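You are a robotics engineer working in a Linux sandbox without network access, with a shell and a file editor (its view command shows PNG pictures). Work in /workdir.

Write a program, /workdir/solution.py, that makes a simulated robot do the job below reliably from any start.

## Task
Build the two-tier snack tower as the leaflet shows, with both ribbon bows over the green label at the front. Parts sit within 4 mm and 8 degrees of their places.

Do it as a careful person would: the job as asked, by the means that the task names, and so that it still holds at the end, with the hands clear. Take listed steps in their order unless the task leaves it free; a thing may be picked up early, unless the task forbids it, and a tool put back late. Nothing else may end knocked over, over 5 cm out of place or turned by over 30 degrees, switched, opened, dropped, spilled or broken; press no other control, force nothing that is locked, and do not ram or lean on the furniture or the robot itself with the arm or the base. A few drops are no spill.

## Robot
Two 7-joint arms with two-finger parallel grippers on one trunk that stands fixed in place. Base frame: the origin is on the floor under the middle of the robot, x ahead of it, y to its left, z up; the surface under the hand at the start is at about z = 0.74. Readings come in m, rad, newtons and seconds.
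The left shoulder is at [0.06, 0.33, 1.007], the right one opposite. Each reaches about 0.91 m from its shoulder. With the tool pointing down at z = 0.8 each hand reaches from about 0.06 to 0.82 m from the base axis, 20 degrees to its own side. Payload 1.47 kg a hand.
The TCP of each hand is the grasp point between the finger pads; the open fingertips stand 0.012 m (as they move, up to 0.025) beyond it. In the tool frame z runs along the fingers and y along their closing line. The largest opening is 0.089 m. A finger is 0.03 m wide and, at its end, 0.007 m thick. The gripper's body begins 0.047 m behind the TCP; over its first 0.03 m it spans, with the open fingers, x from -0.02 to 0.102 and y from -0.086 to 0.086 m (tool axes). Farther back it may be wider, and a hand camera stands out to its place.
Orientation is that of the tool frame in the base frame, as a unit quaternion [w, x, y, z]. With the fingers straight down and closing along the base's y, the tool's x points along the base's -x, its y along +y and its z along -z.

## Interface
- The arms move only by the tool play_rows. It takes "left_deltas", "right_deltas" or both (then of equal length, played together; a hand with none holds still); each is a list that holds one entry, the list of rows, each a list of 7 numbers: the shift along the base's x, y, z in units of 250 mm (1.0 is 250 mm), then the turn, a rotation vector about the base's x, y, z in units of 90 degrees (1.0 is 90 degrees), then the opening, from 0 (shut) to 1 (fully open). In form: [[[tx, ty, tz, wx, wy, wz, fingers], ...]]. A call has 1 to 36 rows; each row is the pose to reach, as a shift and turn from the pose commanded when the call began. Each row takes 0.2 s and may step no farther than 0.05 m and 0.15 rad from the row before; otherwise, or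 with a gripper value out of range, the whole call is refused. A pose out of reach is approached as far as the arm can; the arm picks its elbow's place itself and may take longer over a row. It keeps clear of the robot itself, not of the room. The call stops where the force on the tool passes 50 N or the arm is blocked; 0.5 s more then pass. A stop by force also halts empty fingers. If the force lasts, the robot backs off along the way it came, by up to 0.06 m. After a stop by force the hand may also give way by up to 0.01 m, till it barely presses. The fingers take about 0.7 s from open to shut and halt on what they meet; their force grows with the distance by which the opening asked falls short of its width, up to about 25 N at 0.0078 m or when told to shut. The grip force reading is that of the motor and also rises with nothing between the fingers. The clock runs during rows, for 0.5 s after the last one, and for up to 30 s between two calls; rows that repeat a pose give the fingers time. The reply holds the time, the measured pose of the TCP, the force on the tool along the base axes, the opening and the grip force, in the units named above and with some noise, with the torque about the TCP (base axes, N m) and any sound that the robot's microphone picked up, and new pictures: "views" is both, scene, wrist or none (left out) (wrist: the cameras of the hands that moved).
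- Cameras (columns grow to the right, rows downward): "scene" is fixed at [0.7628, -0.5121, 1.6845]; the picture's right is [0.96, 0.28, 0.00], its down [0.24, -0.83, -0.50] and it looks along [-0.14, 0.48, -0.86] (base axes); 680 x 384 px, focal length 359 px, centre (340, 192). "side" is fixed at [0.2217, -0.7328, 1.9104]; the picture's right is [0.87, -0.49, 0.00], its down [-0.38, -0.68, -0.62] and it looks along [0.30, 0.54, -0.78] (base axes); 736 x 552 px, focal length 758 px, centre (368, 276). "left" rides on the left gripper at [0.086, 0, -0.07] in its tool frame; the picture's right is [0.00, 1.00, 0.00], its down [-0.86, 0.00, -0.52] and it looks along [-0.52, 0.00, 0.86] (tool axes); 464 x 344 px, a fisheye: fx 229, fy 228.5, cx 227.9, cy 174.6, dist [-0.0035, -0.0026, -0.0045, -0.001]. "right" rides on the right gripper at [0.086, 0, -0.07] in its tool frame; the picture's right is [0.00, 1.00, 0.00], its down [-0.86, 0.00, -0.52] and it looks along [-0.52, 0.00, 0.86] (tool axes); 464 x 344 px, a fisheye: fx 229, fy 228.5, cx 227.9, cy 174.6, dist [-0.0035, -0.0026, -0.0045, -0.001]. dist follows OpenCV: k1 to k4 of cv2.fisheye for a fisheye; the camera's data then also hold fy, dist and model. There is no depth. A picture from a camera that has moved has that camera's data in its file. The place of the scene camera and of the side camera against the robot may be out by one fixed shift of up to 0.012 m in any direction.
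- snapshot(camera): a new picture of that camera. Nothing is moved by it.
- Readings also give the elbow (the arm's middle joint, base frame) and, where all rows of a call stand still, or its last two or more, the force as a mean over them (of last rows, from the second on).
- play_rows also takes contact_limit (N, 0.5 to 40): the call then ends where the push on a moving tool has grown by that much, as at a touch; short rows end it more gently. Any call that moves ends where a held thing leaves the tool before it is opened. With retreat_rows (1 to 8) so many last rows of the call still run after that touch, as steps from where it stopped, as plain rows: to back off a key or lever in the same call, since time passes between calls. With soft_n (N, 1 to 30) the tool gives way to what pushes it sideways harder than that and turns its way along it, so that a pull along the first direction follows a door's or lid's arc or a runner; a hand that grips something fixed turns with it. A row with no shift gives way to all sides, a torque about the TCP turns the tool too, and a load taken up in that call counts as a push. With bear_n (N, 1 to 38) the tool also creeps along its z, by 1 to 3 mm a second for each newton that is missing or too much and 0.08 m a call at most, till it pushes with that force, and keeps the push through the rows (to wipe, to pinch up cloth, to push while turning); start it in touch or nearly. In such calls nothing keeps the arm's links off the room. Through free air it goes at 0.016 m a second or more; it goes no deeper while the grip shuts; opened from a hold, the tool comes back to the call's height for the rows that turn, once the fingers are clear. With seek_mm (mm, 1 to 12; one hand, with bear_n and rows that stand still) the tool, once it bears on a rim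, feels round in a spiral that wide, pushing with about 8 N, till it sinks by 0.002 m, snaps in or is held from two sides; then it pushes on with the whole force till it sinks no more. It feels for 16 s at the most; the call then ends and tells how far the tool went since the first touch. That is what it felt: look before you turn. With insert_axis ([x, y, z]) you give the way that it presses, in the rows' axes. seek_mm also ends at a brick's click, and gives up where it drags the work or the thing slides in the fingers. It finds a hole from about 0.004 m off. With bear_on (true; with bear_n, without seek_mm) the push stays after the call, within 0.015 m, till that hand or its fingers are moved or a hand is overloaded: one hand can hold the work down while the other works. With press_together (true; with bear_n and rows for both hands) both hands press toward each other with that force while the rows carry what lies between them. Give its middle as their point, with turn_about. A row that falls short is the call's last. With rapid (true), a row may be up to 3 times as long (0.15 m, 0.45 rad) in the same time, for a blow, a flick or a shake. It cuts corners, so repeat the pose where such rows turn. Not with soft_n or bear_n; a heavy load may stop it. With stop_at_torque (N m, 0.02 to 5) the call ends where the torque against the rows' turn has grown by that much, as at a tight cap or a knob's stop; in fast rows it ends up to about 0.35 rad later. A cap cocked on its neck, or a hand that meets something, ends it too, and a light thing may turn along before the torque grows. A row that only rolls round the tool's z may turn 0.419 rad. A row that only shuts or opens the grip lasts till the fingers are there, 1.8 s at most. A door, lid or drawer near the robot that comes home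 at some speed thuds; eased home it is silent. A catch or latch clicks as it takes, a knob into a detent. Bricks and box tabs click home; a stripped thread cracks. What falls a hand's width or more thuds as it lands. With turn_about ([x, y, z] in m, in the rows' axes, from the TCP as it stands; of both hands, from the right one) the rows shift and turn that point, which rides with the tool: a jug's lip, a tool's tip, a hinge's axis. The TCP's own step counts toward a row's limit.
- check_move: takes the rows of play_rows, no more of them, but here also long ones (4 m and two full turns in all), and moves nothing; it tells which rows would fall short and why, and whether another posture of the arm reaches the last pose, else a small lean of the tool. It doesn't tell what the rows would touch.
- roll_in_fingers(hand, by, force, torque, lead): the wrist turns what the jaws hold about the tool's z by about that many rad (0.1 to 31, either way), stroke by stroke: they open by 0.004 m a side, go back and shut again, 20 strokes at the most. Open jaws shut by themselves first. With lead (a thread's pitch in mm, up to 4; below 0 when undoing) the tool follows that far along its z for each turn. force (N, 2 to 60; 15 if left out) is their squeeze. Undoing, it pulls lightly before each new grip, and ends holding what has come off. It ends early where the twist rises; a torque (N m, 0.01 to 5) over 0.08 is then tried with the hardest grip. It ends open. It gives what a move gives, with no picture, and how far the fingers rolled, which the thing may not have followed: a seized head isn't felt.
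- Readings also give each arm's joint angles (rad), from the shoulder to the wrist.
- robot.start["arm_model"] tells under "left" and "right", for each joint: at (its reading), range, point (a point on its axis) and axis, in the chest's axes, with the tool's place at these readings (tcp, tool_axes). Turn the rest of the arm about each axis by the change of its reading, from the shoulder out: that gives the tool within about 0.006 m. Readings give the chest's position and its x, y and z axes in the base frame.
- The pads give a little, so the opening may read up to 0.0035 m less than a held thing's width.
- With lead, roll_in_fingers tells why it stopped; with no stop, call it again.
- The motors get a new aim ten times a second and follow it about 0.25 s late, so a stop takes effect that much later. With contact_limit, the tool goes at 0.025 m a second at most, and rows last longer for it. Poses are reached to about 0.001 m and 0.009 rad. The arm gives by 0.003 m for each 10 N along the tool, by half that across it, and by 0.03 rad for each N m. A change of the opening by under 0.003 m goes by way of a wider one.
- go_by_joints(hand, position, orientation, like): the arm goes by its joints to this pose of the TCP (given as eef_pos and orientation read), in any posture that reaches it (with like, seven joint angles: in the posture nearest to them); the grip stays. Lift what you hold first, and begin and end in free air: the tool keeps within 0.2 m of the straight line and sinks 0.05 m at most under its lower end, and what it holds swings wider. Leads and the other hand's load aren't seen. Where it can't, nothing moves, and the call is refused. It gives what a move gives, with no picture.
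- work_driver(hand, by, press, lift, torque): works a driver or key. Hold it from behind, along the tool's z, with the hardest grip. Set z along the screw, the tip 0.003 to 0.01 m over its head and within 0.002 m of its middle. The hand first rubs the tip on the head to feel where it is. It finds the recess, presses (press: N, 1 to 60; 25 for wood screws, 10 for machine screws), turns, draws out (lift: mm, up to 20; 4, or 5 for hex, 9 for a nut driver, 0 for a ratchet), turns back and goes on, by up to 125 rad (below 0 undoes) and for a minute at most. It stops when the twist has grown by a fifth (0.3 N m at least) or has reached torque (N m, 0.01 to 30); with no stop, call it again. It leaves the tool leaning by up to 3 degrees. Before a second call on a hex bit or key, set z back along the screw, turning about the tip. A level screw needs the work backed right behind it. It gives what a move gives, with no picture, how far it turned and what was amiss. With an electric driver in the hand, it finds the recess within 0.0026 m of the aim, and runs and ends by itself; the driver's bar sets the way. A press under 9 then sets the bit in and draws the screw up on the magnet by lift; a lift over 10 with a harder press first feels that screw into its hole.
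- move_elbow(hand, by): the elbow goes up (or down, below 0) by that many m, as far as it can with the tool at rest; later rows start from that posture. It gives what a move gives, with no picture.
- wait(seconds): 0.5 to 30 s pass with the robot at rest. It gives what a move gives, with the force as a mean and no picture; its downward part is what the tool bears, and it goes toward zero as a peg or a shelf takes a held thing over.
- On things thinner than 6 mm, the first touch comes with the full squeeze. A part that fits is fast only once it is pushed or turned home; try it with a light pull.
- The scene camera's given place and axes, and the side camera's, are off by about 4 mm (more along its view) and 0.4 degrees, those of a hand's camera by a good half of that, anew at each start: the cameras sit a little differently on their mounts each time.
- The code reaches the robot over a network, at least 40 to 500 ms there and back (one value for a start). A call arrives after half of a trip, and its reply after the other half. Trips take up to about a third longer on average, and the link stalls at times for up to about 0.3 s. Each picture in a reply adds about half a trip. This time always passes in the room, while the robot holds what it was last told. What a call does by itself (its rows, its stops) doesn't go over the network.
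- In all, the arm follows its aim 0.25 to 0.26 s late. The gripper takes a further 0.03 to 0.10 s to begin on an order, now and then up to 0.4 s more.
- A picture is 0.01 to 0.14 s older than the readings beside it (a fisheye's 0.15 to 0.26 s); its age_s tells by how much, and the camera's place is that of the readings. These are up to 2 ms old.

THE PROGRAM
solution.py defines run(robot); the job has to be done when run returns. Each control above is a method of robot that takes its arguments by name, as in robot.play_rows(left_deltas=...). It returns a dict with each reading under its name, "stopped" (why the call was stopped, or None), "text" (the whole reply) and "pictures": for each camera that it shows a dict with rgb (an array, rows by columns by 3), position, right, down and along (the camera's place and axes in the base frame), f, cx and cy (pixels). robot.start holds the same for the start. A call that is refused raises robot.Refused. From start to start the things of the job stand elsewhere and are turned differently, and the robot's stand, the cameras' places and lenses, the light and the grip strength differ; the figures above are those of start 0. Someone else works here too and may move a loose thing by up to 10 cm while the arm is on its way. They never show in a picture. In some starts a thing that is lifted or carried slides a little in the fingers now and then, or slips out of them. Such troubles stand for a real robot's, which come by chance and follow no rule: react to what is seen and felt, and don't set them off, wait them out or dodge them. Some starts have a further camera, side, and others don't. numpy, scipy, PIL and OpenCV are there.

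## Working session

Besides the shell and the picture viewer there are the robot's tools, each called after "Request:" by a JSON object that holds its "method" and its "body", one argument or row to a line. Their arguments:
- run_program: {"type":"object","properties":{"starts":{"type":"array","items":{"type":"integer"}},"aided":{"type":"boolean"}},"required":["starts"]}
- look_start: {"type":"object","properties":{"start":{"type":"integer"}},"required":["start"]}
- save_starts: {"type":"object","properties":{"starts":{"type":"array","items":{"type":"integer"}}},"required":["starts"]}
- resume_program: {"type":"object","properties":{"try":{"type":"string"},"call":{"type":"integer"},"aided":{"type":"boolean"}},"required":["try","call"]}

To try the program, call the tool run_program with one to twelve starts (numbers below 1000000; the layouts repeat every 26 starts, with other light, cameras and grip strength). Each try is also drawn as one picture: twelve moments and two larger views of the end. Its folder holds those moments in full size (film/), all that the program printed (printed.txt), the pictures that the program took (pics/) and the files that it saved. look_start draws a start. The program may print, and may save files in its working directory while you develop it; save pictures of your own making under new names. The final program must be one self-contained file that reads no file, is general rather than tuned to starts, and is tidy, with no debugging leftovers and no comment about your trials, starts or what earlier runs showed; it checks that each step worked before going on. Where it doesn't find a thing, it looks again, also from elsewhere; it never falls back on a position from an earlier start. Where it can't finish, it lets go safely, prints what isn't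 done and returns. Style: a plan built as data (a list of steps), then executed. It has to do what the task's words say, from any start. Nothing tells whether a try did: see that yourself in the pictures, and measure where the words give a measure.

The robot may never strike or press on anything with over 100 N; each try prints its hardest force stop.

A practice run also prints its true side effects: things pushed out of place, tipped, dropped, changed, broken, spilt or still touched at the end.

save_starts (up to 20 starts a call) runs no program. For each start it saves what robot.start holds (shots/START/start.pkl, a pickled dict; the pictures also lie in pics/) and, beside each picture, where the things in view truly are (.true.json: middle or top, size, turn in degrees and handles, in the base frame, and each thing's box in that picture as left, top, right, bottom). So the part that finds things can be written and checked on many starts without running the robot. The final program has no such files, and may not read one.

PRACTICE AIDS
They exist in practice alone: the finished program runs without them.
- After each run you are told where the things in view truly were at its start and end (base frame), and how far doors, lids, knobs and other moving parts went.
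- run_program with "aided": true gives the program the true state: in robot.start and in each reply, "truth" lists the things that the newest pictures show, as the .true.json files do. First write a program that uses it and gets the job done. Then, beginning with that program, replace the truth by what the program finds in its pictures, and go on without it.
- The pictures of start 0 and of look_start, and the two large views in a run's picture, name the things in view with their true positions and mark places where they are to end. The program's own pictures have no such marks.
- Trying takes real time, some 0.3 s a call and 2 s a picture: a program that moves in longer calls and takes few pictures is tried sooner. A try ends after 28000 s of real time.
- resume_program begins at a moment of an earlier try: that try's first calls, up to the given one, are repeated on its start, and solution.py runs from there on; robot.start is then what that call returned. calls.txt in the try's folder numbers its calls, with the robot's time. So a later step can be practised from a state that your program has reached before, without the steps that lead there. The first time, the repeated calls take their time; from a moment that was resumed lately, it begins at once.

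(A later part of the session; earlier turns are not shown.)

```bash
cd /workdir/dev; cat p9_builder.py
```

```text
# ---------------------------------------------------------------- the plan

@dataclass(eq=False)
class Step:
    """What to do, and the Builder's method for it.

    A step that installs a part names its shape, what bears it, its place in that thing's
    frame, and how deep it slides in on its way there. Its makeshift, if it has one, puts the
    part where it can be taken up again in a better grip.
    """
    words: str
    action: str
    shape: Shape = None
    host: Shape = None
    offset: np.ndarray = None
    depth: float = 0.0
    makeshift: "Step" = None


def ring_of(shape, host, radius, top, depth, sides):
    return [Step(f"put a {shape.name} at the {side} of the {host.name}", "advance", shape, host,
                 pocket(radius, angle, top - depth), depth) for side, angle in sides.items()]


SIDES = {"back": 180, "right": 90, "left": 270, "front": 0}
CORNERS = {"back right": 135, "back left": 225, "front right": 45, "front left": 315}
PLAN = [
    Step("find the parts", "survey"),
    Step("turn the base's label to the front", "turn_base"),
    Step("stand the column in the base's middle", "advance", COLUMN, BASE,
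         shift(z=BASE_TOP - BASE_POCKET_DEPTH), BASE_POCKET_DEPTH),
    *ring_of(GREEN_PACK, BASE, BASE_POCKET_RING, BASE_TOP, BASE_POCKET_DEPTH, SIDES),
    *ring_of(BROWN_PACK, BASE, BASE_POCKET_RING, BASE_TOP, BASE_POCKET_DEPTH, CORNERS),
    Step("lower the large hoop round the packs", "advance", LARGE_HOOP, BASE,
         shift(z=BASE_TOP), GREEN_PACK.size[2] - BASE_POCKET_DEPTH),
    Step("set the upper tier on the column", "advance", TIER, COLUMN,
         shift(z=COLUMN.size[2] - TIER_SOCKET_DEPTH), TIER_SOCKET_DEPTH),
    *ring_of(TOFFEE, TIER, TIER_POCKET_RING, TIER_TOP, TIER_POCKET_DEPTH, SIDES),
    Step("lower the small hoop round the bars", "advance", SMALL_HOOP, TIER,
         shift(z=TIER_TOP), TOFFEE.size[2] - TIER_POCKET_DEPTH),
    Step("put the crescent in the post", "advance", TOPPER, TIER,
         shift(z=POST_TOP), PIN_LENGTH,
         Step("put the crescent in the post back to front", "advance", TOPPER, TIER,
              shift(z=POST_TOP) @ turn(Z, 180), PIN_LENGTH)),
    Step("check the whole tower", "check_tower"),
]
MOST_TRIES = 14

# The hands' cameras survey the table from these places, counted from the mat's middle: x, y, heading, tilt.
SURVEY = {
    "right": [(-0.17, -0.12, 0, 35), (-0.13, -0.36, 20, 35), (0.10, -0.34, 0, 35), (0.06, -0.14, 30, 30)],
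    "left": [(-0.17, 0.16, 0, 35), (-0.12, 0.44, 0, 35), (-0.02, 0.27, 0, 25), (0.09, 0.47, 0, 30),
             (0.14, 0.27, 0, 35), (0.08, 0.06, -30, 30)],
}
SURVEY_HEIGHT = 1.06


# ---------------------------------------------------------------- looking about

class Lookout:
    """Moves the hands through free air and keeps the scene up to date."""

    def __init__(self, robot):
        self.link = Link(robot)
        self.hands = [Hand(self.link, side) for side in ("right", "left")]
        self.scene = Scene(PLAN)
        self.planner = Planner(self.scene, self.hands)

    def other(self, hand):
        return next(other for other in self.hands if other is not hand)

    def airspace(self, hand):
        """What a travelling hand keeps off: all that is known, and the height that any loose thing can have."""
        (near, far), sides = TABLE_SPAN
        unknown = [block((near, far), sides, (0, 0.114))]
        if not self.scene.all(LEAFLET):
            unknown.append(block((0.25, far), (-0.29, 0.29), (0, 0.28)))
        robot = POLE, self.other(hand).solids()[0], self.other(hand).arm.foot
        return np.vstack([self.scene.room(), placed(self.scene.mat, unknown), self.scene.solids(), *robot])

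    def park(self, hand):
        if apart(hand.aim, hand.home)[0] > 0.01:
            hand.travel(hand.home, hand.arm.solve(hand.home)[0][0], self.airspace(hand))

    def go(self, hand, target, joints):
        self.park(self.other(hand))
        hand.travel(target, joints, self.airspace(hand))

    def look(self, hand):
        return hand.look(*self.other(hand).solids()[0])

    def stand_at(self, hand, place, yaw, tilt):
        """Take a hand's camera to about this place; tell whether there was a way."""
        inward = unit((hand.arm.shoulder - place) * [1, 1, 0])
        changes = list(itertools.product((0, 0.03, 0.06, 0.1, 0.15), (0, 0.05), (0, 20, -20), (0, 10, -10, 20)))
        tools = np.array([pose(place + pull * inward + rise * Z) @ turn(Z, yaw + spin) @ turn(Y, -tilt - lean)
                          @ POINTING_DOWN @ pose(-LENS[:3, 3]) for pull, rise, spin, lean in changes])
        self.park(self.other(hand))
        joints, costs = self.planner.rate(hand, tools, [*fingers(hand.width), *hand.load], self.airspace(hand))
        costs = 0.3 * costs + np.abs(changes) @ [20, 10, 0.03, 0.04]
        for index in np.argsort(costs)[:min(3, np.isfinite(costs).sum())]:
            with contextlib.suppress(Blocked):
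                self.go(hand, tools[index], joints[index])
                return True
        return False

    def look_from(self, hand, place, yaw, tilt):
        """A picture from about this place of the camera, in a list that is empty if there is no way there."""
        if not self.stand_at(hand, place, yaw, tilt):
            return []
        if not hand.held and hand.opening < FULL_OPENING:
            hand.glide(opening=FULL_OPENING)
        return [self.look(hand)]

    def sweep(self, offset=(0, 0), spin=0):
        """Pictures of the whole table."""
        return [view for hand in self.hands for x, y, yaw, tilt in SURVEY[hand.side]
                for view in self.look_from(hand, np.r_[self.scene.mat[:2, 3] + (x, y) + offset, SURVEY_HEIGHT], yaw + spin, tilt)]

    def circle(self, point, distance=0.13):
        """Pictures of a point from three sides."""
        hand = min(self.hands, key=lambda hand: np.linalg.norm(hand.arm.shoulder - point) + bool(hand.held))
        bearing = hand.bearing(point)
        height, views = max(SURVEY_HEIGHT, self.planner.headroom(point) + 0.17), []
        for back, aside, spin in ((0.2, 1, -20), (1, 0, 0), (0.2, -1, 20)):
            place = np.r_[point[:2], height] + turn(Z, bearing)[:3, :3] @ (-back * distance, aside * distance, 0)
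            views += self.look_from(hand, place, bearing + spin, 30 + 15 * back)
        return views

    def calibrate(self, views):
        """Learn from the base, seen from three sides, how each camera sits on its hand; tell whether that worked."""
        base = self.scene.search(BASE, views)
        if base is None:
            return False
        base = shift(*apply(base, BASE.middle)[:2], MAT_TOP) @ turn(Z, heading(base))
        for hand in self.hands[::-1]:
            bearing = hand.bearing(base[:3, 3])
            for spin, ahead, tilt in ((-100, 0.05, 10), (0, 0.02, 25), (100, 0.05, 10)):
                place = apply(pose(base[:3, 3] * [1, 1, 0]) @ turn(Z, bearing + spin), (ahead, 0, 1.0))
                views += self.look_from(hand, place, bearing + spin, tilt)
            own, frame = [view for view in views if view.camera is hand.camera], base
            hand.camera.mount = pose()
            for reach in (8, 3):
                result = fit(BASE, frame, own, reach=reach, mount_spread=(0.003, 0.003, 0.005, 0.005, 0.005, 0.005))
                frame = result.frame
            note("calibrated", hand.side, len(own), frame[:3, 3], heading(frame), result.support, hand.camera.mount[:3, 3])  #dbg
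            if result.support < 0.75:
                return False
        return True

    def find_label(self):
        """Look at the base's sides, the likeliest first, until one shows the label."""
        base = self.scene.one(BASE)
        for frame in spun(base.frame, (0, 90, 270, 180)):
            place = apply(frame, (-0.24, 0, 0.27))
            hand = min(self.hands, key=lambda hand: np.linalg.norm(hand.arm.shoulder - place))
            views = self.look_from(hand, place, 0, 30 + 15 * frame[0, 0])
            right, wrong = presence(LABEL, frame, views, self.scene.solids(base))
            note("label", heading(frame), right, wrong)  #dbg
            if right > max(12, 0.5 * wrong):
                base.frame = frame
                return
        self.scene.things.remove(base)
        raise Trouble("the base's label is not in sight")

    def survey(self, step):
        """Find the mat, set the cameras right and find all the parts."""
        pictures = self.link.robot.start["pictures"]
        if "scene" not in pictures: pictures = self.link.robot.snapshot(camera="scene")["pictures"]  #dbg
        arms = [row for hand in self.hands for row in hand.solids()[0]]
        self.scene.find_mat([View(picture, Camera(), arms) for picture in pictures.values()])
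        note("mat", self.scene.mat[:3, 3])  #dbg
        for offset, spin in (((0, 0), 0), ((-0.04, 0.05), -15), ((-0.03, -0.06), 15)):
            views = self.sweep(offset, spin)
            if self.calibrate(views):
                break
        self.scene.find_mat(views)
        self.scene.find_leaflet(views)
        self.scene.complete(views)
        self.refresh()

    def update(self, views):
        self.scene.carried = [hand.held.shape for hand in self.hands if hand.held]
        self.scene.update(views)

    def refresh(self, *points):
        """Look closely at these points, and then on the tower and all over the table for whatever is still missing."""
        for point in points:
            self.update(self.circle(point))
        if self.scene.missing() and self.scene.seated(COLUMN):
            self.update(self.circle(self.scene.seated(COLUMN).middle + 0.03 * X))
        for offset, spin in (((0, 0), 0), ((-0.04, 0.06), -20)):
            if self.scene.missing():
                note("missing", [shape.name for shape in self.scene.missing()])  #dbg
                self.update(self.sweep(offset, spin))


# ---------------------------------------------------------------- building

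class Builder(Lookout):
    """Carries out the plan."""

    def __init__(self, robot):
        super().__init__(robot)
        self.suspects, self.doubted = [], []

    def doubt(self, *things):
        """Forget some things, to be looked for afresh where they were."""
        self.suspects = [thing.middle for thing in things]
        self.scene.things = [thing for thing in self.scene.things if thing not in things]

    def inspect(self, hand):
        """A picture, after making sure that it shows the things where they are thought to be.

        A thing that a closer look has already borne out is not doubted again.
        """
        view = self.look(hand)
        gone = [thing for thing in self.scene.review([view], placed(hand.tool, hand.load)) if thing not in self.doubted]
        if gone:
            thing = next((thing for thing in gone if thing.shape is BASE), gone[0])
            self.suspects = [thing.middle]
            self.doubted += gone
            raise Trouble(f"the {thing.shape.name} is not where it was")
        return view

    def track(self, thing, view, hand, spread):
        """Fit a thing anew; tell whether the picture bears it out or shows too little of it to say."""
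        result = fit(thing.shape, thing.frame, [view], spread, np.vstack([self.scene.solids(thing), placed(hand.tool, hand.load)]))
        note("track", thing.shape.name, (result.frame - thing.frame)[:3, 3] * 1e3, apart(result.frame, thing.frame)[1], result.support, result.count)  #dbg
        if result.support > 0.45 and result.count > 12:
            thing.frame = result.frame
        return result.support > 0.45 or result.count <= 12

    def measure(self, hand, view):
        """Find how the held part sits in the fingers; tell how far that is from what was thought."""
        tool, expected = hand.tool, hand.tool @ hand.held.frame
        result = fit_held(hand.held.shape, expected, tool, view, self.scene.solids(), self.scene.rng)
        note("measure", hand.held.shape.name, (inv(tool) @ result.frame - hand.held.frame)[:3, 3] * 1e3, apart(result.frame, expected)[1], result.support, result.count)  #dbg
        if result.support > 0.35:
            hand.held.frame = inv(tool) @ result.frame
        distance, angle = apart(tool @ hand.held.frame, expected)
        return distance + 0.001 * angle

    def fetch(self, pick):
        """Grip a thing after a close look at it, and lift it."""
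        hand, thing, grip = pick.route.hand, pick.thing, pick.grip
        self.suspects = [thing.middle]
        note("fetch", hand.side, thing.shape.name, thing.middle, "slant", slant(thing.frame @ grip.frame), grip.width, grip.gap, pick.route.cost)  #dbg
        self.go(hand, pick.route.stops[0], pick.route.joints)
        hand.glide(opening=grip.opening)
        view = self.inspect(hand)
        level = self.scene.at_rest(thing.shape, thing.frame) is not None and thing.shape is not TOPPER
        if not self.track(thing, view, hand, np.array(LEVEL_SPREAD if level else SEATED_SPREAD) * 0.7):
            self.doubt(thing)
            raise Trouble(f"the {thing.shape.name} looks different from close by")
        pick = self.planner.pick(hand, thing, grip)
        if not pick:
            raise Trouble(f"the {thing.shape.name} cannot be gripped as planned")
        if not hand.glide(*pick.route.stops[:2], step=0.02, rest=1):
            raise Blocked(f"the {hand.side} arm did not get to the {thing.shape.name}")
        self.inspect(hand)
        if not hand.glide(pick.route.stops[2], step=0.005, contact_limit=3.5):
            hand.glide(pick.route.stops[1])
            self.doubt(thing)
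            raise Trouble(f"the fingers met something at the {thing.shape.name}")
        hand.glide(opening=0)
        note("gripped", hand.width - grip.width, (hand.tool - hand.aim)[:3, 3] * 1e3, apart(hand.tool, hand.aim)[1], hand.read("force"))  #dbg
        if not -0.006 < hand.width - grip.width < (2 * grip.gap - 0.004 if grip.skew else 0.004):
            self.let_go(hand, grip.opening)
            self.doubt(thing)
            raise Trouble(f"the fingers missed the {thing.shape.name}")
        self.scene.things.remove(thing)
        hand.held = Thing(thing.shape, pose((inv(hand.tool) @ hand.aim)[:3, 3] * [1, 0, 1]) @ inv(grip.frame))
        hand.glide(*pick.lift.stops[1:2], step=0.008)
        if pick.lift.stops[2:]:
            hand.glide(*pick.lift.stops[2:], step=0.02)

    def drag(self, pick):
        """Slide a lying thing along with the shut fingers, and see where it has got to."""
        hand, thing, (hover, near, tool, end) = pick.route.hand, pick.thing, pick.route.stops
        self.suspects = [thing.middle]
        note("drag", hand.side, thing.shape.name, thing.middle, "slant", slant(tool), (end - tool)[:3, 3], pick.route.cost)  #dbg
        self.go(hand, hover, pick.route.joints)
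        self.inspect(hand)
        hand.glide(opening=0)
        if not hand.glide(near, step=0.02, rest=1):
            raise Blocked(f"the {hand.side} arm did not get to the {thing.shape.name}")
        if self.scene.inside_mat(thing.middle) > 0:
            hand.glide(tool, end, step=0.004, contact_limit=5)
        elif not hand.glide(shift(z=-0.008) @ tool, step=0.002, contact_limit=2):
            hand.rub((end - tool)[:3, 3])
        note("slid", (hand.tool - end)[:3, 3] * 1e3)  #dbg
        thing.frame = pose((hand.tool - tool)[:3, 3] * [1, 1, 0]) @ thing.frame
        hand.glide(shift(z=0.012) @ hand.aim)
        self.rise(hand)
        self.doubt(thing)
        self.refresh(*self.suspects)

    def let_go(self, hand, opening):
        """Open the fingers and draw them back; a held thing stays where it is. Returns that thing."""
        thing = hand.held and Thing(hand.held.shape, hand.tool @ hand.held.frame)
        hand.held = None
        hand.glide(opening=opening)
        hand.glide(hand.aim @ shift(z=-0.035), step=0.012)
        if thing:
            self.scene.things.append(thing)
        self.rise(hand)
        return thing

    def rise(self, hand):
        """Go up until the gripper and its load are above the things round them."""
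        solids, height = [*fingers(hand.width), *hand.load], self.planner.headroom(hand.aim[:3, 3])
        if lowest(placed(hand.aim, solids + HOUSING)) < height - 0.003:
            tops = self.planner.raised(hand, hand.aim, solids, height)
            hand.glide(tops[int(np.isfinite(hand.arm.solve(tops, hand.joints)[1]).argmax())], step=0.02)

    def steer(self, hand, goal, **options):
        """Move the held part to a pose, allowing for the lasting half of how far the tool stands off its aim."""
        (offset,) = between(pose(), inv(hand.tool) @ hand.aim, [0.5])
        return hand.glide(goal @ inv(hand.held.frame) @ offset, **options)

    def set_down(self, hand, step):
        """Stand or lay the held thing on a free spot."""
        for _ in range(3):
            route = self.planner.setting_down(hand, hand.held.shape, hand.held.frame, hand.width, step)
            if not route:
                raise Trouble(f"there is no place to put the {hand.held.shape.name} down")
            goal = route.stops[-1] @ hand.held.frame
            self.suspects = [(goal[:3, 3] + hand.tool[:3, 3]) / 2]
            note("set down", goal[:3, 3], goal[:3, 2], slant(route.stops[-1]))  #dbg
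            self.go(hand, route.stops[0], route.joints)
            self.suspects = [goal[:3, 3]]
            if self.measure(hand, self.inspect(hand)) < 0.008:
                break
        if not self.steer(hand, shift(z=0.012) @ goal, step=0.02, rest=1):
            raise Blocked(f"the {hand.held.shape.name} did not get down to the table")
        if self.steer(hand, shift(z=-0.016) @ goal, step=0.002, contact_limit=2):
            raise Trouble(f"the {hand.held.shape.name} did not touch the table")
        note("down at", (hand.tool @ hand.held.frame - goal)[:3, 3] * 1e3)  #dbg
        hand.held.frame = inv(hand.tool) @ goal
        thing = self.let_go(hand, hand.width + 2 * RELEASE_GAP + 0.002)
        if self.track(thing, view := self.inspect(hand), hand, LEVEL_SPREAD) and thing.shape in SNACKS:
            legible = lettering(thing.shape, thing.frame, [view])
            self.scene.orient(thing, [view] if legible else self.circle(thing.middle, 0.17))

    def sight(self, hand, step):
        """A picture, to which the part that is to bear a step's part has been fitted."""
        view, host = self.inspect(hand), self.scene.one(step.host)
        seen = self.scene.follow([view], placed(hand.tool, hand.load))
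        if step.host is COLUMN:
            seen = self.track(host, view, hand, np.array(SEATED_SPREAD) / 2)
        if not seen:
            raise Trouble(f"the {step.host.name} is not where it was")
        return view

    def align(self, hand, step):
        """Bring the held part above its place; tell whether its hold allows that."""
        if step.shape is TIER:
            point = self.scene.place(step)[:3, 3]
            self.suspects = [point]
            if self.stand_at(hand, point + 0.22 * Z, hand.bearing(point), 0):
                self.measure(hand, self.sight(hand, step))
        for _ in range(4):
            way = self.planner.installing(hand, hand.held.frame, hand.width, step)
            if not way:
                return False
            route, hand.held.frame = way[0], hand.held.frame @ way[1]
            self.suspects = [(route.stops[0][:3, 3] + hand.tool[:3, 3]) / 2]
            self.go(hand, route.stops[0], route.joints)
            self.suspects = [self.scene.place(step)[:3, 3]]
            if self.measure(hand, self.sight(hand, step)) < 0.006:
                return True
        return False

    def insert(self, hand, step, seeking):
        """Lower the held part into its place, if seeking by feeling round on the rim; tell whether it went in."""
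        def gap():
            return (hand.tool @ hand.held.frame - self.scene.place(step))[2, 3]

        self.steer(hand, shift(z=step.depth + 0.007) @ self.scene.place(step), step=0.015, rest=1)
        if step.shape in BOXES:
            self.sight(hand, step)
        goal, entered = self.scene.place(step), step.depth - 0.005
        home = min(entered, 0.008)
        self.steer(hand, shift(z=step.depth + 0.006) @ goal, rest=1)
        self.steer(hand, shift(z=-0.003) @ goal, step=0.0025, contact_limit=3)
        note("INSERT", step.words, (hand.tool @ hand.held.frame - goal)[:3, 3] * 1e3, apart(hand.tool @ hand.held.frame, goal)[1], hand.read("force"))  #dbg
        if gap() > home and seeking and step.shape not in HOOPS:
            hand.seek()
            note("SOUGHT", (hand.tool @ hand.held.frame - goal)[:3, 3] * 1e3, apart(hand.tool @ hand.held.frame, goal)[1], hand.read("force"))  #dbg
        if 0.0025 < gap() < entered:
            hand.glide(shift(z=-gap() - 0.004) @ hand.aim, step=0.0025, contact_limit=4)
            note("PUSHED", (hand.tool @ hand.held.frame - goal)[:3, 3] * 1e3, hand.read("force"))  #dbg
        if gap() < home:
            return True
        hand.glide(shift(z=step.depth + 0.005 - gap()) @ hand.aim, step=0.008)
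        self.rise(hand)
        return False

    def install(self, hand, step):
        """Put the held part in its place and check it there; tell whether it left the hand."""
        for seeking in (step.shape is TOPPER, True, False, True, True):
            if not self.align(hand, step):
                return False
            if self.insert(hand, step, seeking):
                break
        else:
            return False
        hand.held.frame = inv(hand.tool) @ self.scene.place(step)
        thing = self.let_go(hand, hand.width + 2 * RELEASE_GAP)
        view = self.look(hand)
        self.scene.follow([view], NOTHING)
        thing.frame = self.scene.place(step)
        if self.track(thing, view, hand, SEATED_SPREAD):
            self.scene.recognise()
        if thing.step is not step and step in PLAN:
            self.doubt(thing)
            raise Trouble(f"the {step.shape.name} does not sit right")
        return True

    def turn_base(self, step):
        """Turn the base's label to the front, and draw the base a little into reach where that helps."""
        self.find_label()
        goal = self.planner.base_goal()
        for strokes in range(5):
            distance, angle = apart(self.scene.one(BASE).frame, goal)
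            if distance < 0.012 and angle < 5:
                return strokes and self.find_label()
            pick, stops = self.planner.base_move(goal)
            hand = pick.route.hand
            self.fetch(pick)
            hand.glide(*stops[1:], step=0.01, rest=1)
            hand.glide(shift(z=-0.016) @ hand.aim, step=0.003, contact_limit=6)
            frame = hand.tool @ hand.held.frame
            hand.held.frame = inv(hand.tool) @ shift(*frame[:2, 3], MAT_TOP) @ turn(Z, heading(frame))
            base = self.let_go(hand, pick.grip.opening)
            self.suspects = [base.middle]
            self.track(base, self.inspect(hand), hand, LEVEL_SPREAD)
        raise Trouble("the base did not get to its place")

    def advance(self, step):
        """One pick and one placing on the way to a step's end."""
        if self.scene.place(step) is None:
            raise Trouble(f"the {step.host.name} is not in its place")
        if not any(hand.held for hand in self.hands):
            pick = self.planner.next_pick(step)
            if not pick:
                self.doubt(*self.scene.loose(step.shape))
                raise Trouble(f"no grip on the {step.shape.name} was found")
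            if not pick.grip:
                return self.drag(pick)
            self.fetch(pick)
        hand = next(hand for hand in self.hands if hand.held)
        goals = [goal for goal in (step, step.makeshift) if goal and goal.shape is hand.held.shape]
        if not any(self.install(hand, goal) for goal in goals):
            self.set_down(hand, step)

    def check_tower(self, step):
        """Look at the tower from three sides, from where much of it is hidden, for parts that have left their places."""
        views = self.circle(self.scene.one(TIER).middle, 0.16)
        self.update(views)
        for thing in sorted(self.scene.tower(), key=lambda thing: PLAN.index(thing.step) if thing.step else 0):
            start = self.scene.place(thing.step) if thing.step else thing.frame
            result = fit(thing.shape, start, views, SEATED_SPREAD, self.scene.solids(thing))
            thing.frame = result.frame if result.support > 0.7 and result.count > 25 else start
            if thing.step: note("final", thing.shape.name, (thing.frame - self.scene.place(thing.step))[:3, 3] * 1e3, apart(thing.frame, self.scene.place(thing.step))[1], result.support, result.count)  #dbg
        for thing in [thing for thing in self.scene.tower()
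                      if thing.step and not fits(thing.shape, thing.frame, self.scene.place(thing.step), 1.8)]:
            thing.step = None
        if self.scene.open_steps():
            raise Trouble("a part is out of its place")

    def attempt(self, action, step):
        """Try something; after trouble, get the hands up and see how things stand. Tell whether it went well."""
        try:
            action(step)
            self.doubted = []
            return True
        except Trouble as trouble:
            print(f"Trouble, {step.words}: {trouble}.")
        with contextlib.suppress(Trouble):
            for hand in self.hands:
                self.rise(hand)
            points, self.suspects = self.suspects, []
            self.refresh(*points)
        return False

    def build(self):
        """Work through the plan, always at its first open step; tell which steps are left."""
        finished, tries = set(), collections.Counter()
        while steps := [step for step in PLAN if (step in self.scene.open_steps() if step.host else step not in finished)]:
            step = steps[0]
            tries[step] += 1
            if tries[step] > MOST_TRIES:
                break
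            note("STEP", step.words, self.link.state["clock"])  #dbg
            if self.attempt(getattr(self, step.action), step):
                finished.add(step)
        return steps

    def withdraw(self):
        """Put down what is still held and take the hands away."""
        for hand in self.hands:
            for _ in range(4):
                if hand.held:
                    self.attempt(functools.partial(self.set_down, hand), Step("put the held part down", "set_down"))
            with contextlib.suppress(Trouble):
                self.rise(hand)
                self.park(hand)


def run(robot):
    robot = Recorder(robot)  #dbg
    builder = Builder(robot)
    Recorder.builder = builder  #dbg
    left = builder.build()
    builder.withdraw()
    for step in left:
        print(f"Not done: {step.words}.")
    if not left:
        print("The tower is built.")
    audit(builder)  #dbg
```

```bash
cd /workdir/dev; cat p7_hand.py; cat p8_planner.py
```

```text
# ---------------------------------------------------------------- moving a hand

HIGHEST_WAY = 1.3


class Link:
    """The robot with its newest readings."""

    def __init__(self, robot):
        self.robot, self.state = robot, robot.start

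    def call(self, control, **arguments):
        try:
            self.state = getattr(self.robot, control)(**arguments)
        except self.robot.Refused as refusal:
            note("refused", refusal)  #dbg
            raise Blocked(f"the robot refused a move ({refusal})") from refusal
        return self.state


def between(start, end, parts):
    """The poses at these parts of the straight way from one pose to another."""
    spin = Rotation.from_matrix(end[:3, :3] @ start[:3, :3].T).as_rotvec()
    return [pose(start[:3, 3] + part * (end[:3, 3] - start[:3, 3]), Rotation.from_rotvec(part * spin).as_matrix() @ start[:3, :3])
            for part in parts]


def line(stops, step):
    """Poses at most a step apart along straight lines through the stops, without the first."""
    out = []
    for start, end in zip(stops, stops[1:]):
        distance, angle = apart(start, end)
        count = max(1, math.ceil(distance / step), math.ceil(angle / 7.5))
        out += between(start, end, np.arange(1, count + 1) / count)
    return out


class Hand:
    """One arm with its gripper and camera.

    `held` is the thing in the fingers, with its pose in the tool's frame. `shunned` are poses that
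    the arm did not get to.
    """

    def __init__(self, link, side):
        self.link, self.side = link, side
        self.arm, self.camera = Arm(link.state, side), Camera()
        self.aim, self.opening, self.held, self.shunned = self.tool, FULL_OPENING, None, []
        self.home = pose(self.arm.shoulder + (0.21, 0, 0.02)) @ POINTING_DOWN
        self.parked = np.vstack([self.solids(self.arm.solve(self.home)[0])[0], self.arm.foot])

    def read(self, name):
        return np.array(self.link.state[f"{self.side}_{name}"])

    @property
    def tool(self):
        return pose(self.read("eef_pos"), Rotation.from_quat(np.roll(self.read("orientation"), -1)).as_matrix())

    @property
    def joints(self):
        return self.read("joint angles")

    @property
    def width(self):
        return float(self.read("gripper_width"))

    @property
    def load(self):
        return self.held.solids if self.held else NOTHING

    def solids(self, joints=None):
        """Links, gripper and load at joint angles (n, 7), or as they stand."""
        tools, links = self.arm.forward(self.joints[None] if joints is None else joints)
        return np.concatenate([links, placed(tools, [*HOUSING, *fingers(self.width), *self.load])], 1)

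    def check_hold(self):
        if self.held and self.width < 0.006:
            name, self.held = self.held.shape.name, None
            raise Trouble(f"the {name} slipped out of the fingers")

    def glide(self, *targets, opening=None, step=0.03, rest=0, **options):
        """Go along straight lines through the targets; tell whether the last one was reached."""
        self.opening = self.opening if opening is None else float(np.clip(opening, 0, FULL_OPENING))
        poses = line([self.aim, *(targets or [self.aim])], step)
        poses += poses[-1:] * rest
        for first in range(0, len(poses), 36):
            rows = [np.r_[(frame[:3, 3] - self.aim[:3, 3]) / 0.25,
                          Rotation.from_matrix(frame[:3, :3] @ self.aim[:3, :3].T).as_rotvec() / (np.pi / 2),
                          self.opening / FULL_OPENING].tolist() for frame in poses[first:first + 36]]
            reply = self.link.call("play_rows", **{f"{self.side}_deltas": [rows]}, **options)
            if not self.arrive(poses[first:first + 36][-1], reply):
                return False
        return True

    def arrive(self, target, reply):
        reached = not reply["stopped"] and apart(self.tool, target)[0] < 0.007
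        if not reached: note("short", self.side, (self.tool - target)[:3, 3], str(reply["stopped"])[:90], self.read("force"))  #dbg
        if not reached and not reply["stopped"]:
            self.shunned.append(target)
        way = (target - self.aim)[:3, 3]
        part = np.clip((self.tool - self.aim)[:3, 3] @ way / (way @ way + 1e-12), 0, 1)
        (stop,) = between(self.aim, target, [1 if reached else part])
        distance, angle = apart(stop, self.tool)
        self.aim = stop if reached or (distance < 0.003 and angle < 2) else self.tool
        self.check_hold()
        return reached

    def bear(self, shifts, **options):
        """Keep a light downward push through some shifts of the tool."""
        rows = [[*(shift / 0.25).tolist(), 0, 0, 0, self.opening / FULL_OPENING] for shift in shifts]
        self.link.call("play_rows", **{f"{self.side}_deltas": [rows]}, bear_n=5, insert_axis=[0, 0, -1], **options)
        note("bear", self.link.state["text"][:330].replace("\n", " ").split("clock")[0][:70], str(self.link.state["stopped"])[30:90], self.read("force"))  #dbg
        self.aim = self.tool
        self.check_hold()

    def seek(self):
        """Bear down on a rim and feel round for the way in."""
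        self.bear(np.zeros((5, 3)), seek_mm=4)

    def rub(self, move):
        """Bear down while moving along."""
        self.bear(np.outer(np.linspace(-0.2, 1, 30).clip(0), move))

    def legs(self, start, goal):
        """Postures that part a move by the joints so that the tool does not bulge and a load does not swing far."""
        postures = np.linspace(start, goal, 11)
        tools = self.arm.forward(postures)[0]
        straight = np.array(between(tools[0], tools[-1], np.linspace(0, 1, 11)))
        if (np.linalg.norm((tools - straight)[:, :3, 3], axis=1).max() > 0.15
                or tools[:, 2, 3].min() < straight[:, 2, 3].min() - 0.04
                or (self.held and np.linalg.norm((tools - straight)[:, 2, :3], axis=1).max() > 0.2)):
            return self.legs(start, postures[5]) + self.legs(postures[5], goal)
        return [goal]

    def swing(self, target, joints):
        """Go to a pose by the joints, or by rows where that is refused; tell whether the posture came out as asked."""
        postures = self.legs(self.joints, joints)
        for tool, posture in zip([*self.arm.forward(postures)[0][:-1], target], postures):
            orientation = np.roll(Rotation.from_matrix(tool[:3, :3]).as_quat(), 1)
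            try:
                reached = self.arrive(tool, self.link.call(
                    "go_by_joints", hand=self.side, position=tool[:3, 3].tolist(),
                    orientation=orientation.tolist(), like=posture.tolist()))
            except Blocked:
                reached = self.glide(*self.arm.forward(np.linspace(self.joints, posture, 9)[1:-1])[0], tool, rest=1)
                note("by rows", reached, self.joints, posture)  #dbg
            if np.abs(self.joints - posture).max() > 0.4: note("posture", self.joints, posture)  #dbg
            if not reached or np.abs(self.joints - posture).max() > 0.7:
                return False
        return True

    def effort(self, start, goal):
        """The cost of a move by the joints. With a load, it is high near the wrist's singularity."""
        joints = np.linspace(start, goal, 30)
        joints = joints[np.abs(joints[:, 5]) < 0.8]
        awkward = self.held and len(joints) and self.arm.agility(joints).min() < 0.03
        return np.abs(goal - start).max() + 0.5 + 4 * bool(awkward)

    def way_is_clear(self, start, goal, obstacles):
        joints = np.linspace(start, goal, 3 + int(np.abs(goal - start).max() / 0.06))
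        gaps = clearance(self.solids(joints), obstacles)
        return gaps.min() >= min(0.015, gaps[0] - 0.002, gaps[-1] - 0.002)

    def vias(self, target, joints):
        """Postures to go by: over the middle of the way, near home, above both ends and with the wrist untwisted."""
        here = self.aim[:3, 3]
        middle = pose(np.r_[(here + target[:3, 3])[:2] / 2 * [0.8, 1], max(here[2], target[2, 3], 1.0) + 0.06])
        solved, more = [self.arm.solve([middle @ POINTING_DOWN, shift(0.12, 0, 0.08) @ self.home])], []
        for frame, posture in ((self.aim, self.joints), (target, joints)):
            inward = unit(self.arm.shoulder - frame[:3, 3]) * [0.08, 0.08, 0]
            solved.append(self.arm.solve([pose(0.06 * Z) @ frame, pose(inward + 0.07 * Z) @ frame], posture))
            more.append(posture - [0, 0.3, 0, 0, 0, 0, 0])
            if self.held and posture[5] < 0.2:
                more.append(more[-1] * [1, 1, 1, 1, 0, 1, 0.5])
        postures = np.array(more + [posture for found in solved for posture, cost in zip(*found) if np.isfinite(cost)])
        return postures[self.arm.forward(postures)[0][:, 2, 3] < HIGHEST_WAY]

    def way(self, target, joints, obstacles):
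        """The poses and postures along the easiest free way to a pose; none if there is no such way."""
        postures = np.array([self.joints, joints, *self.vias(target, joints)])
        stops = [self.aim, target, *self.arm.forward(postures[2:])[0]]
        routes = [list(zip((0, *via), (*via, 1)))
                  for count in range(4) for via in itertools.permutations(range(2, len(stops)), count)]
        effort = functools.cache(lambda a, b: self.effort(postures[a], postures[b]))
        clear = functools.cache(lambda a, b: self.way_is_clear(postures[a], postures[b], obstacles))
        routes.sort(key=lambda legs: sum(effort(*leg) for leg in legs))
        legs = next((legs for legs in routes if all(clear(*leg) for leg in legs)), [])
        return [(stops[end], postures[end]) for _, end in legs]

    def travel(self, target, joints, obstacles):
        """Go to a pose through free air, if possible in the given posture."""
        if np.abs(joints - self.joints).max() < 0.03 and apart(self.aim, target)[0] < 0.001:
            return
        for _ in range(3):
            way = self.way(target, joints, obstacles)
            if all(self.swing(tool, posture) for tool, posture in way):
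                break
        if np.abs(self.aim - target).max() > 0.002:
            self.shunned.append(target)
            raise Blocked(f"the {self.side} arm found no free way")

    def bearing(self, point):
        return math.degrees(math.atan2(*(point - self.arm.shoulder)[1::-1]))

    def look(self, *robot):
        """Stand still for a moment and take a picture; `robot` are further solids of the robot that it may show."""
        self.glide(views="wrist")
        gripper = placed(self.tool, HOUSING[:2] + fingers(self.width))
        return View(self.link.state["pictures"][self.side], self.camera, [*gripper, *robot])


# ---------------------------------------------------------------- choosing grips and routes

CRUISE = 0.868
RELEASE_GAP = 0.004
STEEPEST = 65


@dataclass(eq=False)
class Grip:
    """The tool's pose in a part's frame, the part's width there and the room left beside it.

    A skew grip takes a standing pack a little askew, and may hold it by its corners.
    """
    frame: np.ndarray
    width: float
    cost: float = 0.0
    gap: float = 0.007
    skew: bool = False

    @property
    def opening(self):
        return self.width + 2 * self.gap

    def lean(self, shape):
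        """How far the fingers slant when the part stands upright."""
        return min(slant(symmetry @ self.frame) for symmetry in shape.symmetries)


def jaws(point, yaw, tilt, beyond):
    """A tool that closes along y turned by yaw, leans by tilt, and has its fingertips so far beyond the point."""
    return pose(point) @ turn(Z, yaw) @ turn(Y, -tilt) @ shift(z=0.0244 - beyond) @ POINTING_DOWN


def cornered(point, yaw, tilt):
    """A tool like that of `jaws`, with the lowest part of its fingertips at the point."""
    return jaws(point, yaw, tilt, 0) @ shift(FINGER_HALF * min(tilt / 30, 1))


def box_grips(shape):
    thick, wide, tall = shape.size
    out = []
    for yaw in range(0, 360, 90):
        width, depth = (thick, wide) if yaw % 180 else (wide, thick)
        for tilt in range(-90, 91, 15):
            sine, cosine = math.sin(math.radians(tilt)), math.cos(math.radians(tilt))
            overshoot = 0.010 * abs(sine) + FINGER_HALF * cosine - depth / 2 + 0.0035
            aside = math.copysign(max(overshoot, 0), -tilt) if abs(tilt) > 30 else 0
            for down, extra in ((0.011 + 0.008 * abs(sine), 0), (0.036, 0.6) if abs(tilt) > 30 else (0.002, 5)):
                frame = jaws(apply(turn(Z, yaw), (aside, 0, tall - down)), yaw, tilt, 0.010)
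                for end in (pose(), shift(z=tall) @ turn(X, 180)):
                    out += [Grip(end @ frame, width, extra), Grip(end @ frame, width, extra + 1, 0.004)]
                    for skew in (-45, -35, -20, -10, 10, 20, 35, 45) if 40 < abs(tilt) < 65 else ():
                        span = np.abs(turn(Z, skew)[0, :2]) @ (width, depth)
                        out.append(Grip(end @ turn(Z, skew) @ frame, width, extra + 2 + abs(skew) / 4, 0.0045 + abs(span - width) / 2, True))
    return out


def hoop_grips(shape):
    bow = (-shape.size[0] / 2 - 0.0155, 0, 0.007)
    return [Grip(jaws(bow, 0, tilt, 0.0034), 0.058, cost, 0.008) for tilt, cost in ((15, 0), (25, 0.7), (0, 6), (40, 6))]


def topper_grips():
    across = [Grip(jaws((0, 0, 0.040), yaw, tilt, 0.016), 0.051) for yaw in (0, 180) for tilt in (0, 15, 30, -15)]
    neck = [Grip(jaws((0, 0, 0.019), -90, tilt, 0.012), 0.014, 4, 0.009) for tilt in (0, -15, -30, 15)]
    lying = [Grip(inv(rest) @ turn(Z, side) @ cornered((-0.019, 0, 0.0035), yaw, tilt), 0.051, 2)
             for rest, side in zip(TOPPER.rests[1:], (180, 0)) for yaw, tilt in itertools.product((0, 180), (0, 30, 45, 57))]
    return across + neck + lying


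GRIPS = {shape: box_grips(shape) for shape in BOXES} | {shape: hoop_grips(shape) for shape in HOOPS} | {
    BASE: [Grip(jaws(pocket(0.0375, side, BASE_TOP)[:3, 3], side + yaw, tilt, 0.012), 0.033, gap=0.006)
           for side in range(0, 360, 90) for yaw in (90, -90) for tilt in (0,)],
    TIER: [Grip(jaws((0, 0, POST_TOP - down), yaw, tilt, 0.012), 0.026, gap=0.010) for yaw in range(0, 360, 15)
           for down, tilt in ((0.020, 0), (0.020, 15), (0.020, 30), (0.029, -62), (0.022, -90), (0.022, 100))],
    TOPPER: topper_grips(),
}


@dataclass
class Route:
    """A straight-line path of the tool, with the posture at its first stop."""
    hand: Hand
    stops: list
    joints: np.ndarray
    cost: float


@dataclass
class Pick:
    """The way to take up a thing. Without a grip, the route is that of a fingertip that drags it."""
    thing: Thing
    route: Route
    grip: Grip = None
    lift: Route = None


def slant(tools):
    """The angle in degrees between the fingers and straight down."""
    return np.degrees(np.arccos(np.clip(-tools[..., 2, 2], -1, 1)))


def lowest(solids):
    return (solids[:, 2] - extent(solids, Z[None, None])[:, 0]).min()


def highest(solids):
    return (solids[:, 2] + extent(solids, Z[None, None])[:, 0]).max()
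< truncated lines 320-363 >
...n self.scene.all(*STOCK) if thing not in but and np.linalg.norm((thing.middle - point)[:2]) < 0.13]
        return max([CRUISE] + [highest(thing.solids) + 0.012 for thing in near])

    def approach(self, hand, thing, grip, but=()):
        """The route from above to the grip."""
        tool = thing.frame @ grip.frame
        near, open_fingers = tool @ shift(z=-0.035), fingers(grip.opening, grip.width)
        for hover in self.raised(hand, near, open_fingers, self.headroom(thing.middle) + 0.005):
            route = self.trace(hand, [hover, near, tool], open_fingers, self.obstacles(hand, thing, *but))
            if route:
                return route
        return None

    def lift(self, hand, thing, grip, near, but=()):
        """The route that takes a gripped thing up, clear of the others."""
        tool, load = thing.frame @ grip.frame, placed(inv(grip.frame), thing.shape.solids)
        free = shift(z=0.034 if thing.shape is TOPPER else 0.012) @ tool
        obstacles = self.obstacles(hand, thing, *but)
        if thing.shape is BASE:
            return self.trace(hand, [tool, free], fingers(grip.width), obstacles, near)
        least = min(0, clearance(thing.solids[None], obstacles)[0]) - 0.002
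        for top in self.raised(hand, free, load, self.headroom(thing.middle, thing)):
            route = self.trace(hand, [tool, free, top], fingers(grip.width), obstacles, near)
            if route and clearance(placed(np.array(line([free, top], 0.01)), load), obstacles).min() > least:
                return route
        return None

    def options(self, thing, but=()):
        """Costs, hands and grips with which the thing can be held where it is, the cheapest first."""
        standing = abs(thing.frame[2, 2]) > 0.98
        grips = [grip for grip in GRIPS[thing.shape] if slant(thing.frame @ grip.frame) < STEEPEST and (standing or not grip.skew)]
        out = []
        for width, gap in {(grip.width, grip.gap) for grip in grips}:
            group = [grip for grip in grips if (grip.width, grip.gap) == (width, gap)]
            tools = thing.frame @ np.array([grip.frame for grip in group])
            for hand in self.hands:
                costs = self.rate(hand, tools, fingers(group[0].opening, width), self.obstacles(hand, thing, *but))[1]
                out += [(cost + grip.cost + (angle / 40) ** 2, hand, grip)
                        for cost, grip, angle in zip(costs, group, slant(tools)) if np.isfinite(cost)]
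        return sorted(out, key=lambda option: option[0])

    def pick(self, hand, thing, grip, but=()):
        route = self.approach(hand, thing, grip, but)
        lift = route and self.lift(hand, thing, grip, route.joints, but)
        return lift and Pick(thing, route, grip, lift)

    def delivery(self, hand, shape, held, width, goal, drop, but=(), steepest=36):
        """The route that lowers a held thing straight into a goal, with room to let go and leave."""
        tool, load = goal @ inv(held), placed(held, shape.solids)
        if slant(tool) > steepest:
            return None
        height = max(self.headroom(goal[:3, 3], *but), lowest(placed(goal, shape.solids)) + drop + 0.012)
        above, obstacles = self.raised(hand, tool, load, height)[0], self.obstacles(hand, *but)
        route = self.trace(hand, [above, tool], fingers(width), obstacles)
        opened = fingers(width + 2 * RELEASE_GAP, width)
        if not route or not self.trace(hand, [tool, tool @ shift(z=-0.035)], opened, obstacles, route.joints):
            return None
        loose = self.scene.solids(*but, *[thing for thing in self.scene.things if thing.step or thing.shape is BASE])
        if clearance(placed(np.array(line([above, tool], 0.02)), load), loose).min() < 0.001:
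            return None
        route.cost += (slant(tool) / 14) ** 2
        return route

    def installing(self, hand, held, width, step, but=()):
        """The best route to a step's place, and the symmetry of the part that it uses; or None."""
        goal = self.scene.place(step)
        routes = [(self.delivery(hand, step.shape, held @ symmetry, width, goal, step.depth, but), symmetry)
                  for symmetry in step.shape.symmetries]
        return min((pair for pair in routes if pair[0]), key=lambda pair: pair[0].cost, default=None)

    def spots(self, hand, shape, but=()):
        """The handiest free and level places on the table, and their costs."""
        grid = np.array([(x, y, 0) for x in np.arange(-0.29, 0.13, 0.035) for y in np.arange(-0.42, 0.56, 0.035)])
        points = apply(self.scene.mat, grid)
        points[:, 2] = self.scene.ground(points)
        footprint = 0.03 if shape in BOXES else shape.radius
        frames = np.array([pose(point) for point in points])
        rooms = clearance(placed(frames, [drum(footprint, 0.004, 0.1)]), self.scene.solids(*but), 0.08)
        handy = np.array([0.42, 0.1 * hand.arm.shoulder[1]])
        costs = 4 * np.linalg.norm(points[:, :2] - handy, axis=1) + 25 * (0.08 - rooms)
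        costs[(rooms < 0.02) | (np.abs(self.scene.inside_mat(points)) < footprint + 0.005)] = np.inf
        best = np.argsort(costs)[:min(45, np.isfinite(costs).sum())]
        return frames[best], costs[best]

    def staging(self, hand, shape, held, width, rest, accept, but=()):
        """The route that sets a held thing down on a free spot in a resting pose that is accepted; or None."""
        spots, costs = self.spots(hand, shape, but)
        if slant(rest @ inv(held)) > STEEPEST or not len(spots):
            return None
        goals = (spots[:, None] @ spun(pose(), range(0, 360, 20)) @ rest).reshape(-1, 4, 4)
        opened = fingers(width + 2 * RELEASE_GAP, width)
        costs = costs.repeat(18) + self.rate(hand, goals @ inv(held), opened, self.obstacles(hand, *but))[1]
        for index in np.argsort(costs)[:min(30, np.isfinite(costs).sum())]:
            route = self.delivery(hand, shape, held, width, goals[index], 0, but, STEEPEST)
            if route and accept(Thing(shape, goals[index])):
                return route
        return None

    def direct(self, things, step, but=()):
        """The cheapest pick from which a step's place can be reached without letting go; or None."""
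        away = (*but, *things) if len(things) == 1 else but
        ways = functools.cache(lambda hand, grip: self.installing(hand, inv(grip.frame), grip.width, step, away))
        best, least = None, np.inf
        options = [(cost, thing, hand, grip) for thing in things for cost, hand, grip in self.options(thing, but)]
        for cost, thing, hand, grip in sorted(options, key=lambda option: option[0]):
            if cost < least and ways(hand, grip) and cost + ways(hand, grip)[0].cost < least:
                pick = self.pick(hand, thing, grip, but)
                if pick:
                    best, least = pick, cost + ways(hand, grip)[0].cost
        return best

    def straight(self, things, step, but=()):
        """A direct pick for a step, or else for its makeshift; or None."""
        return self.direct(things, step, but) or (step.makeshift and self.direct(things, step.makeshift, but))

    def setting_down(self, hand, shape, held, width, step, but=(), may_lie=True):
        """The route to the most useful rest for a held thing: fit for the step, else upright, else lying."""
        def serves(thing):
            return self.straight([thing], step, but)

        def can_be_raised(thing):
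            return any(grip.lean(shape) < STEEPEST and self.pick(other, thing, grip, but)
                       for _, other, grip in self.options(thing, but))

        upright = [shift(z=-lowest(np.array(shape.solids))) @ end for end in shape.symmetries[::4]]
        lying = [rest @ symmetry for rest in shape.rests[1:] for symmetry in shape.symmetries[:4] if may_lie]
        wishes = [(rest, serves) for rest in (lying if shape is TOPPER else upright) if step and step.shape is shape]
        wishes += [(rest, can_be_raised) for rest in upright + lying]
        routes = (self.staging(hand, shape, held, width, rest, accept, but) for rest, accept in wishes)
        return next(filter(None, routes), None)

    def indirect(self, things, step, but=()):
        """The cheapest pick after which the thing can be stood on a free spot, or else laid there; or None."""
        options = [(cost + (grip.lean(thing.shape) / 40) ** 2, thing, hand, grip)
                   for thing in things for cost, hand, grip in self.options(thing, but)]
        options.sort(key=lambda option: option[0])
        for may_lie, (_, thing, hand, grip) in itertools.product((False, True), options[:30]):
            pick = self.pick(hand, thing, grip, but)
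            if pick and self.setting_down(hand, thing.shape, inv(grip.frame), grip.width, step, (*but, thing), may_lie):
                return pick
        return None

    def slides(self, thing, but=()):
        """The moves along the table for which a thing has room, those that end in the easiest grip first."""
        others = np.vstack([self.scene.room()[1:], self.scene.solids(thing, *but)])
        found = []
        for length, angle in itertools.product((0.04, 0.07, 0.1), range(0, 360, 30)):
            move = length * turn(Z, angle)[:3, 0]
            gaps = clearance(placed(np.array([pose(part * move + 0.007 * Z) for part in np.linspace(0, 1, 9)]), thing.solids), others)
            edge = self.scene.inside_mat(thing.middle + move)
            if gaps.min() >= min(0.005, gaps[0] - 0.001) and abs(edge) > 0.015 and self.scene.on_table(thing.middle + 1.5 * move):
                options = self.options(Thing(thing.shape, pose(move) @ thing.frame), (thing, *but))
                nearer = -min(np.linalg.norm(thing.middle + move - hand.arm.shoulder) for hand in self.hands)
                found.append((options[len(options) // 4][0] if options else 100 - 100 * nearer, move))
        return [move for _, move in sorted(found, key=lambda pair: pair[0])]

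    def drag(self, thing, but=()):
        """The way to slide a lying thing to a better place with the shut fingers; or None.

        On the bare table they draw it along by its top. On the mat they push it from behind.
        """
        if thing.shape not in BOXES or abs(thing.frame[2, 2]) > 0.2:
            return None
        top, pushing = highest(thing.solids), self.scene.inside_mat(thing.middle) > 0
        hand = min(self.hands, key=lambda hand: np.linalg.norm(hand.arm.shoulder - thing.middle))
        obstacles, shut = self.obstacles(hand, thing, *but), fingers(0)
        changes = list(itertools.product((0, -0.2, 0.2, -0.36, 0.36), (0, -20, 20, -40, 40), (0, 15, 30, 45, 57)))
        tops = np.array([cornered(np.r_[(thing.middle + along * thing.shape.size[2] * thing.frame[:3, 2])[:2], top],
                                  hand.bearing(thing.middle) + spin, tilt) for along, spin, tilt in changes])
        for move in self.slides(thing, but)[:8]:
            behind = (extent(thing.solids, unit(move)[None, None])[0, 0] + 0.024) * unit(move) + (top - MAT_TOP - 0.005) * Z
            tools = pose(-behind) @ tops if pushing else tops
            costs = self.rate(hand, tools, shut, self.obstacles(hand, *but) if pushing else obstacles)[1]
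            costs += self.rate(hand, pose(move) @ tools, shut, obstacles)[1] + np.abs(changes) @ [4, 0.01, 0.02]
            for tool in tools[np.argsort(costs)[:min(5, np.isfinite(costs).sum())]]:
                near = shift(z=0.04 if pushing else 0.012) @ tool
                for hover in self.raised(hand, near, shut, self.headroom(thing.middle) + 0.005):
                    if route := self.trace(hand, [hover, near, tool, pose(move) @ tool], shut, obstacles):
                        return Pick(thing, route)
        return None

    def base_goal(self):
        """Where the base should stand: label to the front, and shifted a little if that helps the work."""
        base = self.scene.one(BASE)
        here = base.frame[:3, 3]
        points = here + level(np.vstack([(0, 0), circle(0.022, 12), circle(0.044, 24)]), 0)
        rooms = clearance(placed(np.array([pose(point) for point in points]), BASE.solids), self.scene.solids(base))
        strain = np.max([np.linalg.norm((points - hand.arm.shoulder)[:, :2], axis=1) for hand in self.hands], 0)
        costs = (np.maximum(strain - 0.66, 0) + 2 * np.maximum(0.075 - self.scene.inside_mat(points), 0)
                 + 0.2 * np.linalg.norm(points - here, axis=1) + np.maximum(0.025 - rooms, 0))
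        costs[1:] += np.where(rooms[1:] < 0.012, np.inf, 0)
        if abs(heading(base.frame)) < 5 and costs[0] - costs.min() < 0.045:
            return base.frame
        return pose(points[costs.argmin()])

    def base_move(self, goal):
        """A pick of the base, and the stops of the tool that carry it toward its goal."""
        base = self.scene.one(BASE)
        for part in (1, 1 / 2, 1 / 3):
            frames = between(base.frame, goal, np.linspace(0, part, 9))
            found = []
            for _, hand, grip in self.options(base):
                stops = [shift(z=0.012) @ frame @ grip.frame for frame in frames]
                route = self.trace(hand, stops, fingers(grip.opening), self.obstacles(hand, base))
                pick = route and self.pick(hand, base, grip)
                if pick and np.abs(pick.route.joints - route.joints)[3:].max() < 0.8:
                    found.append((route.cost, pick, stops))
            if found:
                return min(found, key=lambda option: option[0])[1:]
        raise Trouble("no grip on the base was found")

    def shifting(self, things, step, but=()):
        """A way to bring one of some things to another place, by carrying or else by dragging it; or None."""
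        things = [thing for thing in things if thing.shape in (*BOXES, TOPPER) or thing.frame[2, 2] < 0.98]
        return self.indirect(things, step, but) or next(filter(None, (self.drag(thing, but) for thing in things)), None)

    def next_pick(self, step):
        """What to take up next for a step: its part, or else a pack that is in the way; or None."""
        wanted, packs = self.scene.loose(step.shape), self.scene.loose(*BOXES)
        base = self.scene.one(BASE).middle
        strays = [thing for thing in packs if np.linalg.norm((thing.middle - base)[:2]) < 0.11]
        if pick := self.indirect(strays, step) or self.straight(wanted, step) or self.shifting(wanted, step):
            return pick
        points = np.array([thing.middle for thing in wanted] + [base])
        packs.sort(key=lambda thing: np.linalg.norm(points - thing.middle, axis=1).min())
        for count in (1, 2, 3):
            for blockers in itertools.combinations([thing for thing in packs if thing not in wanted][:4], count):
                if self.straight(wanted, step, blockers) or self.shifting(wanted, step, blockers):
                    if pick := self.shifting(blockers, None):
                        return pick
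        return None
```

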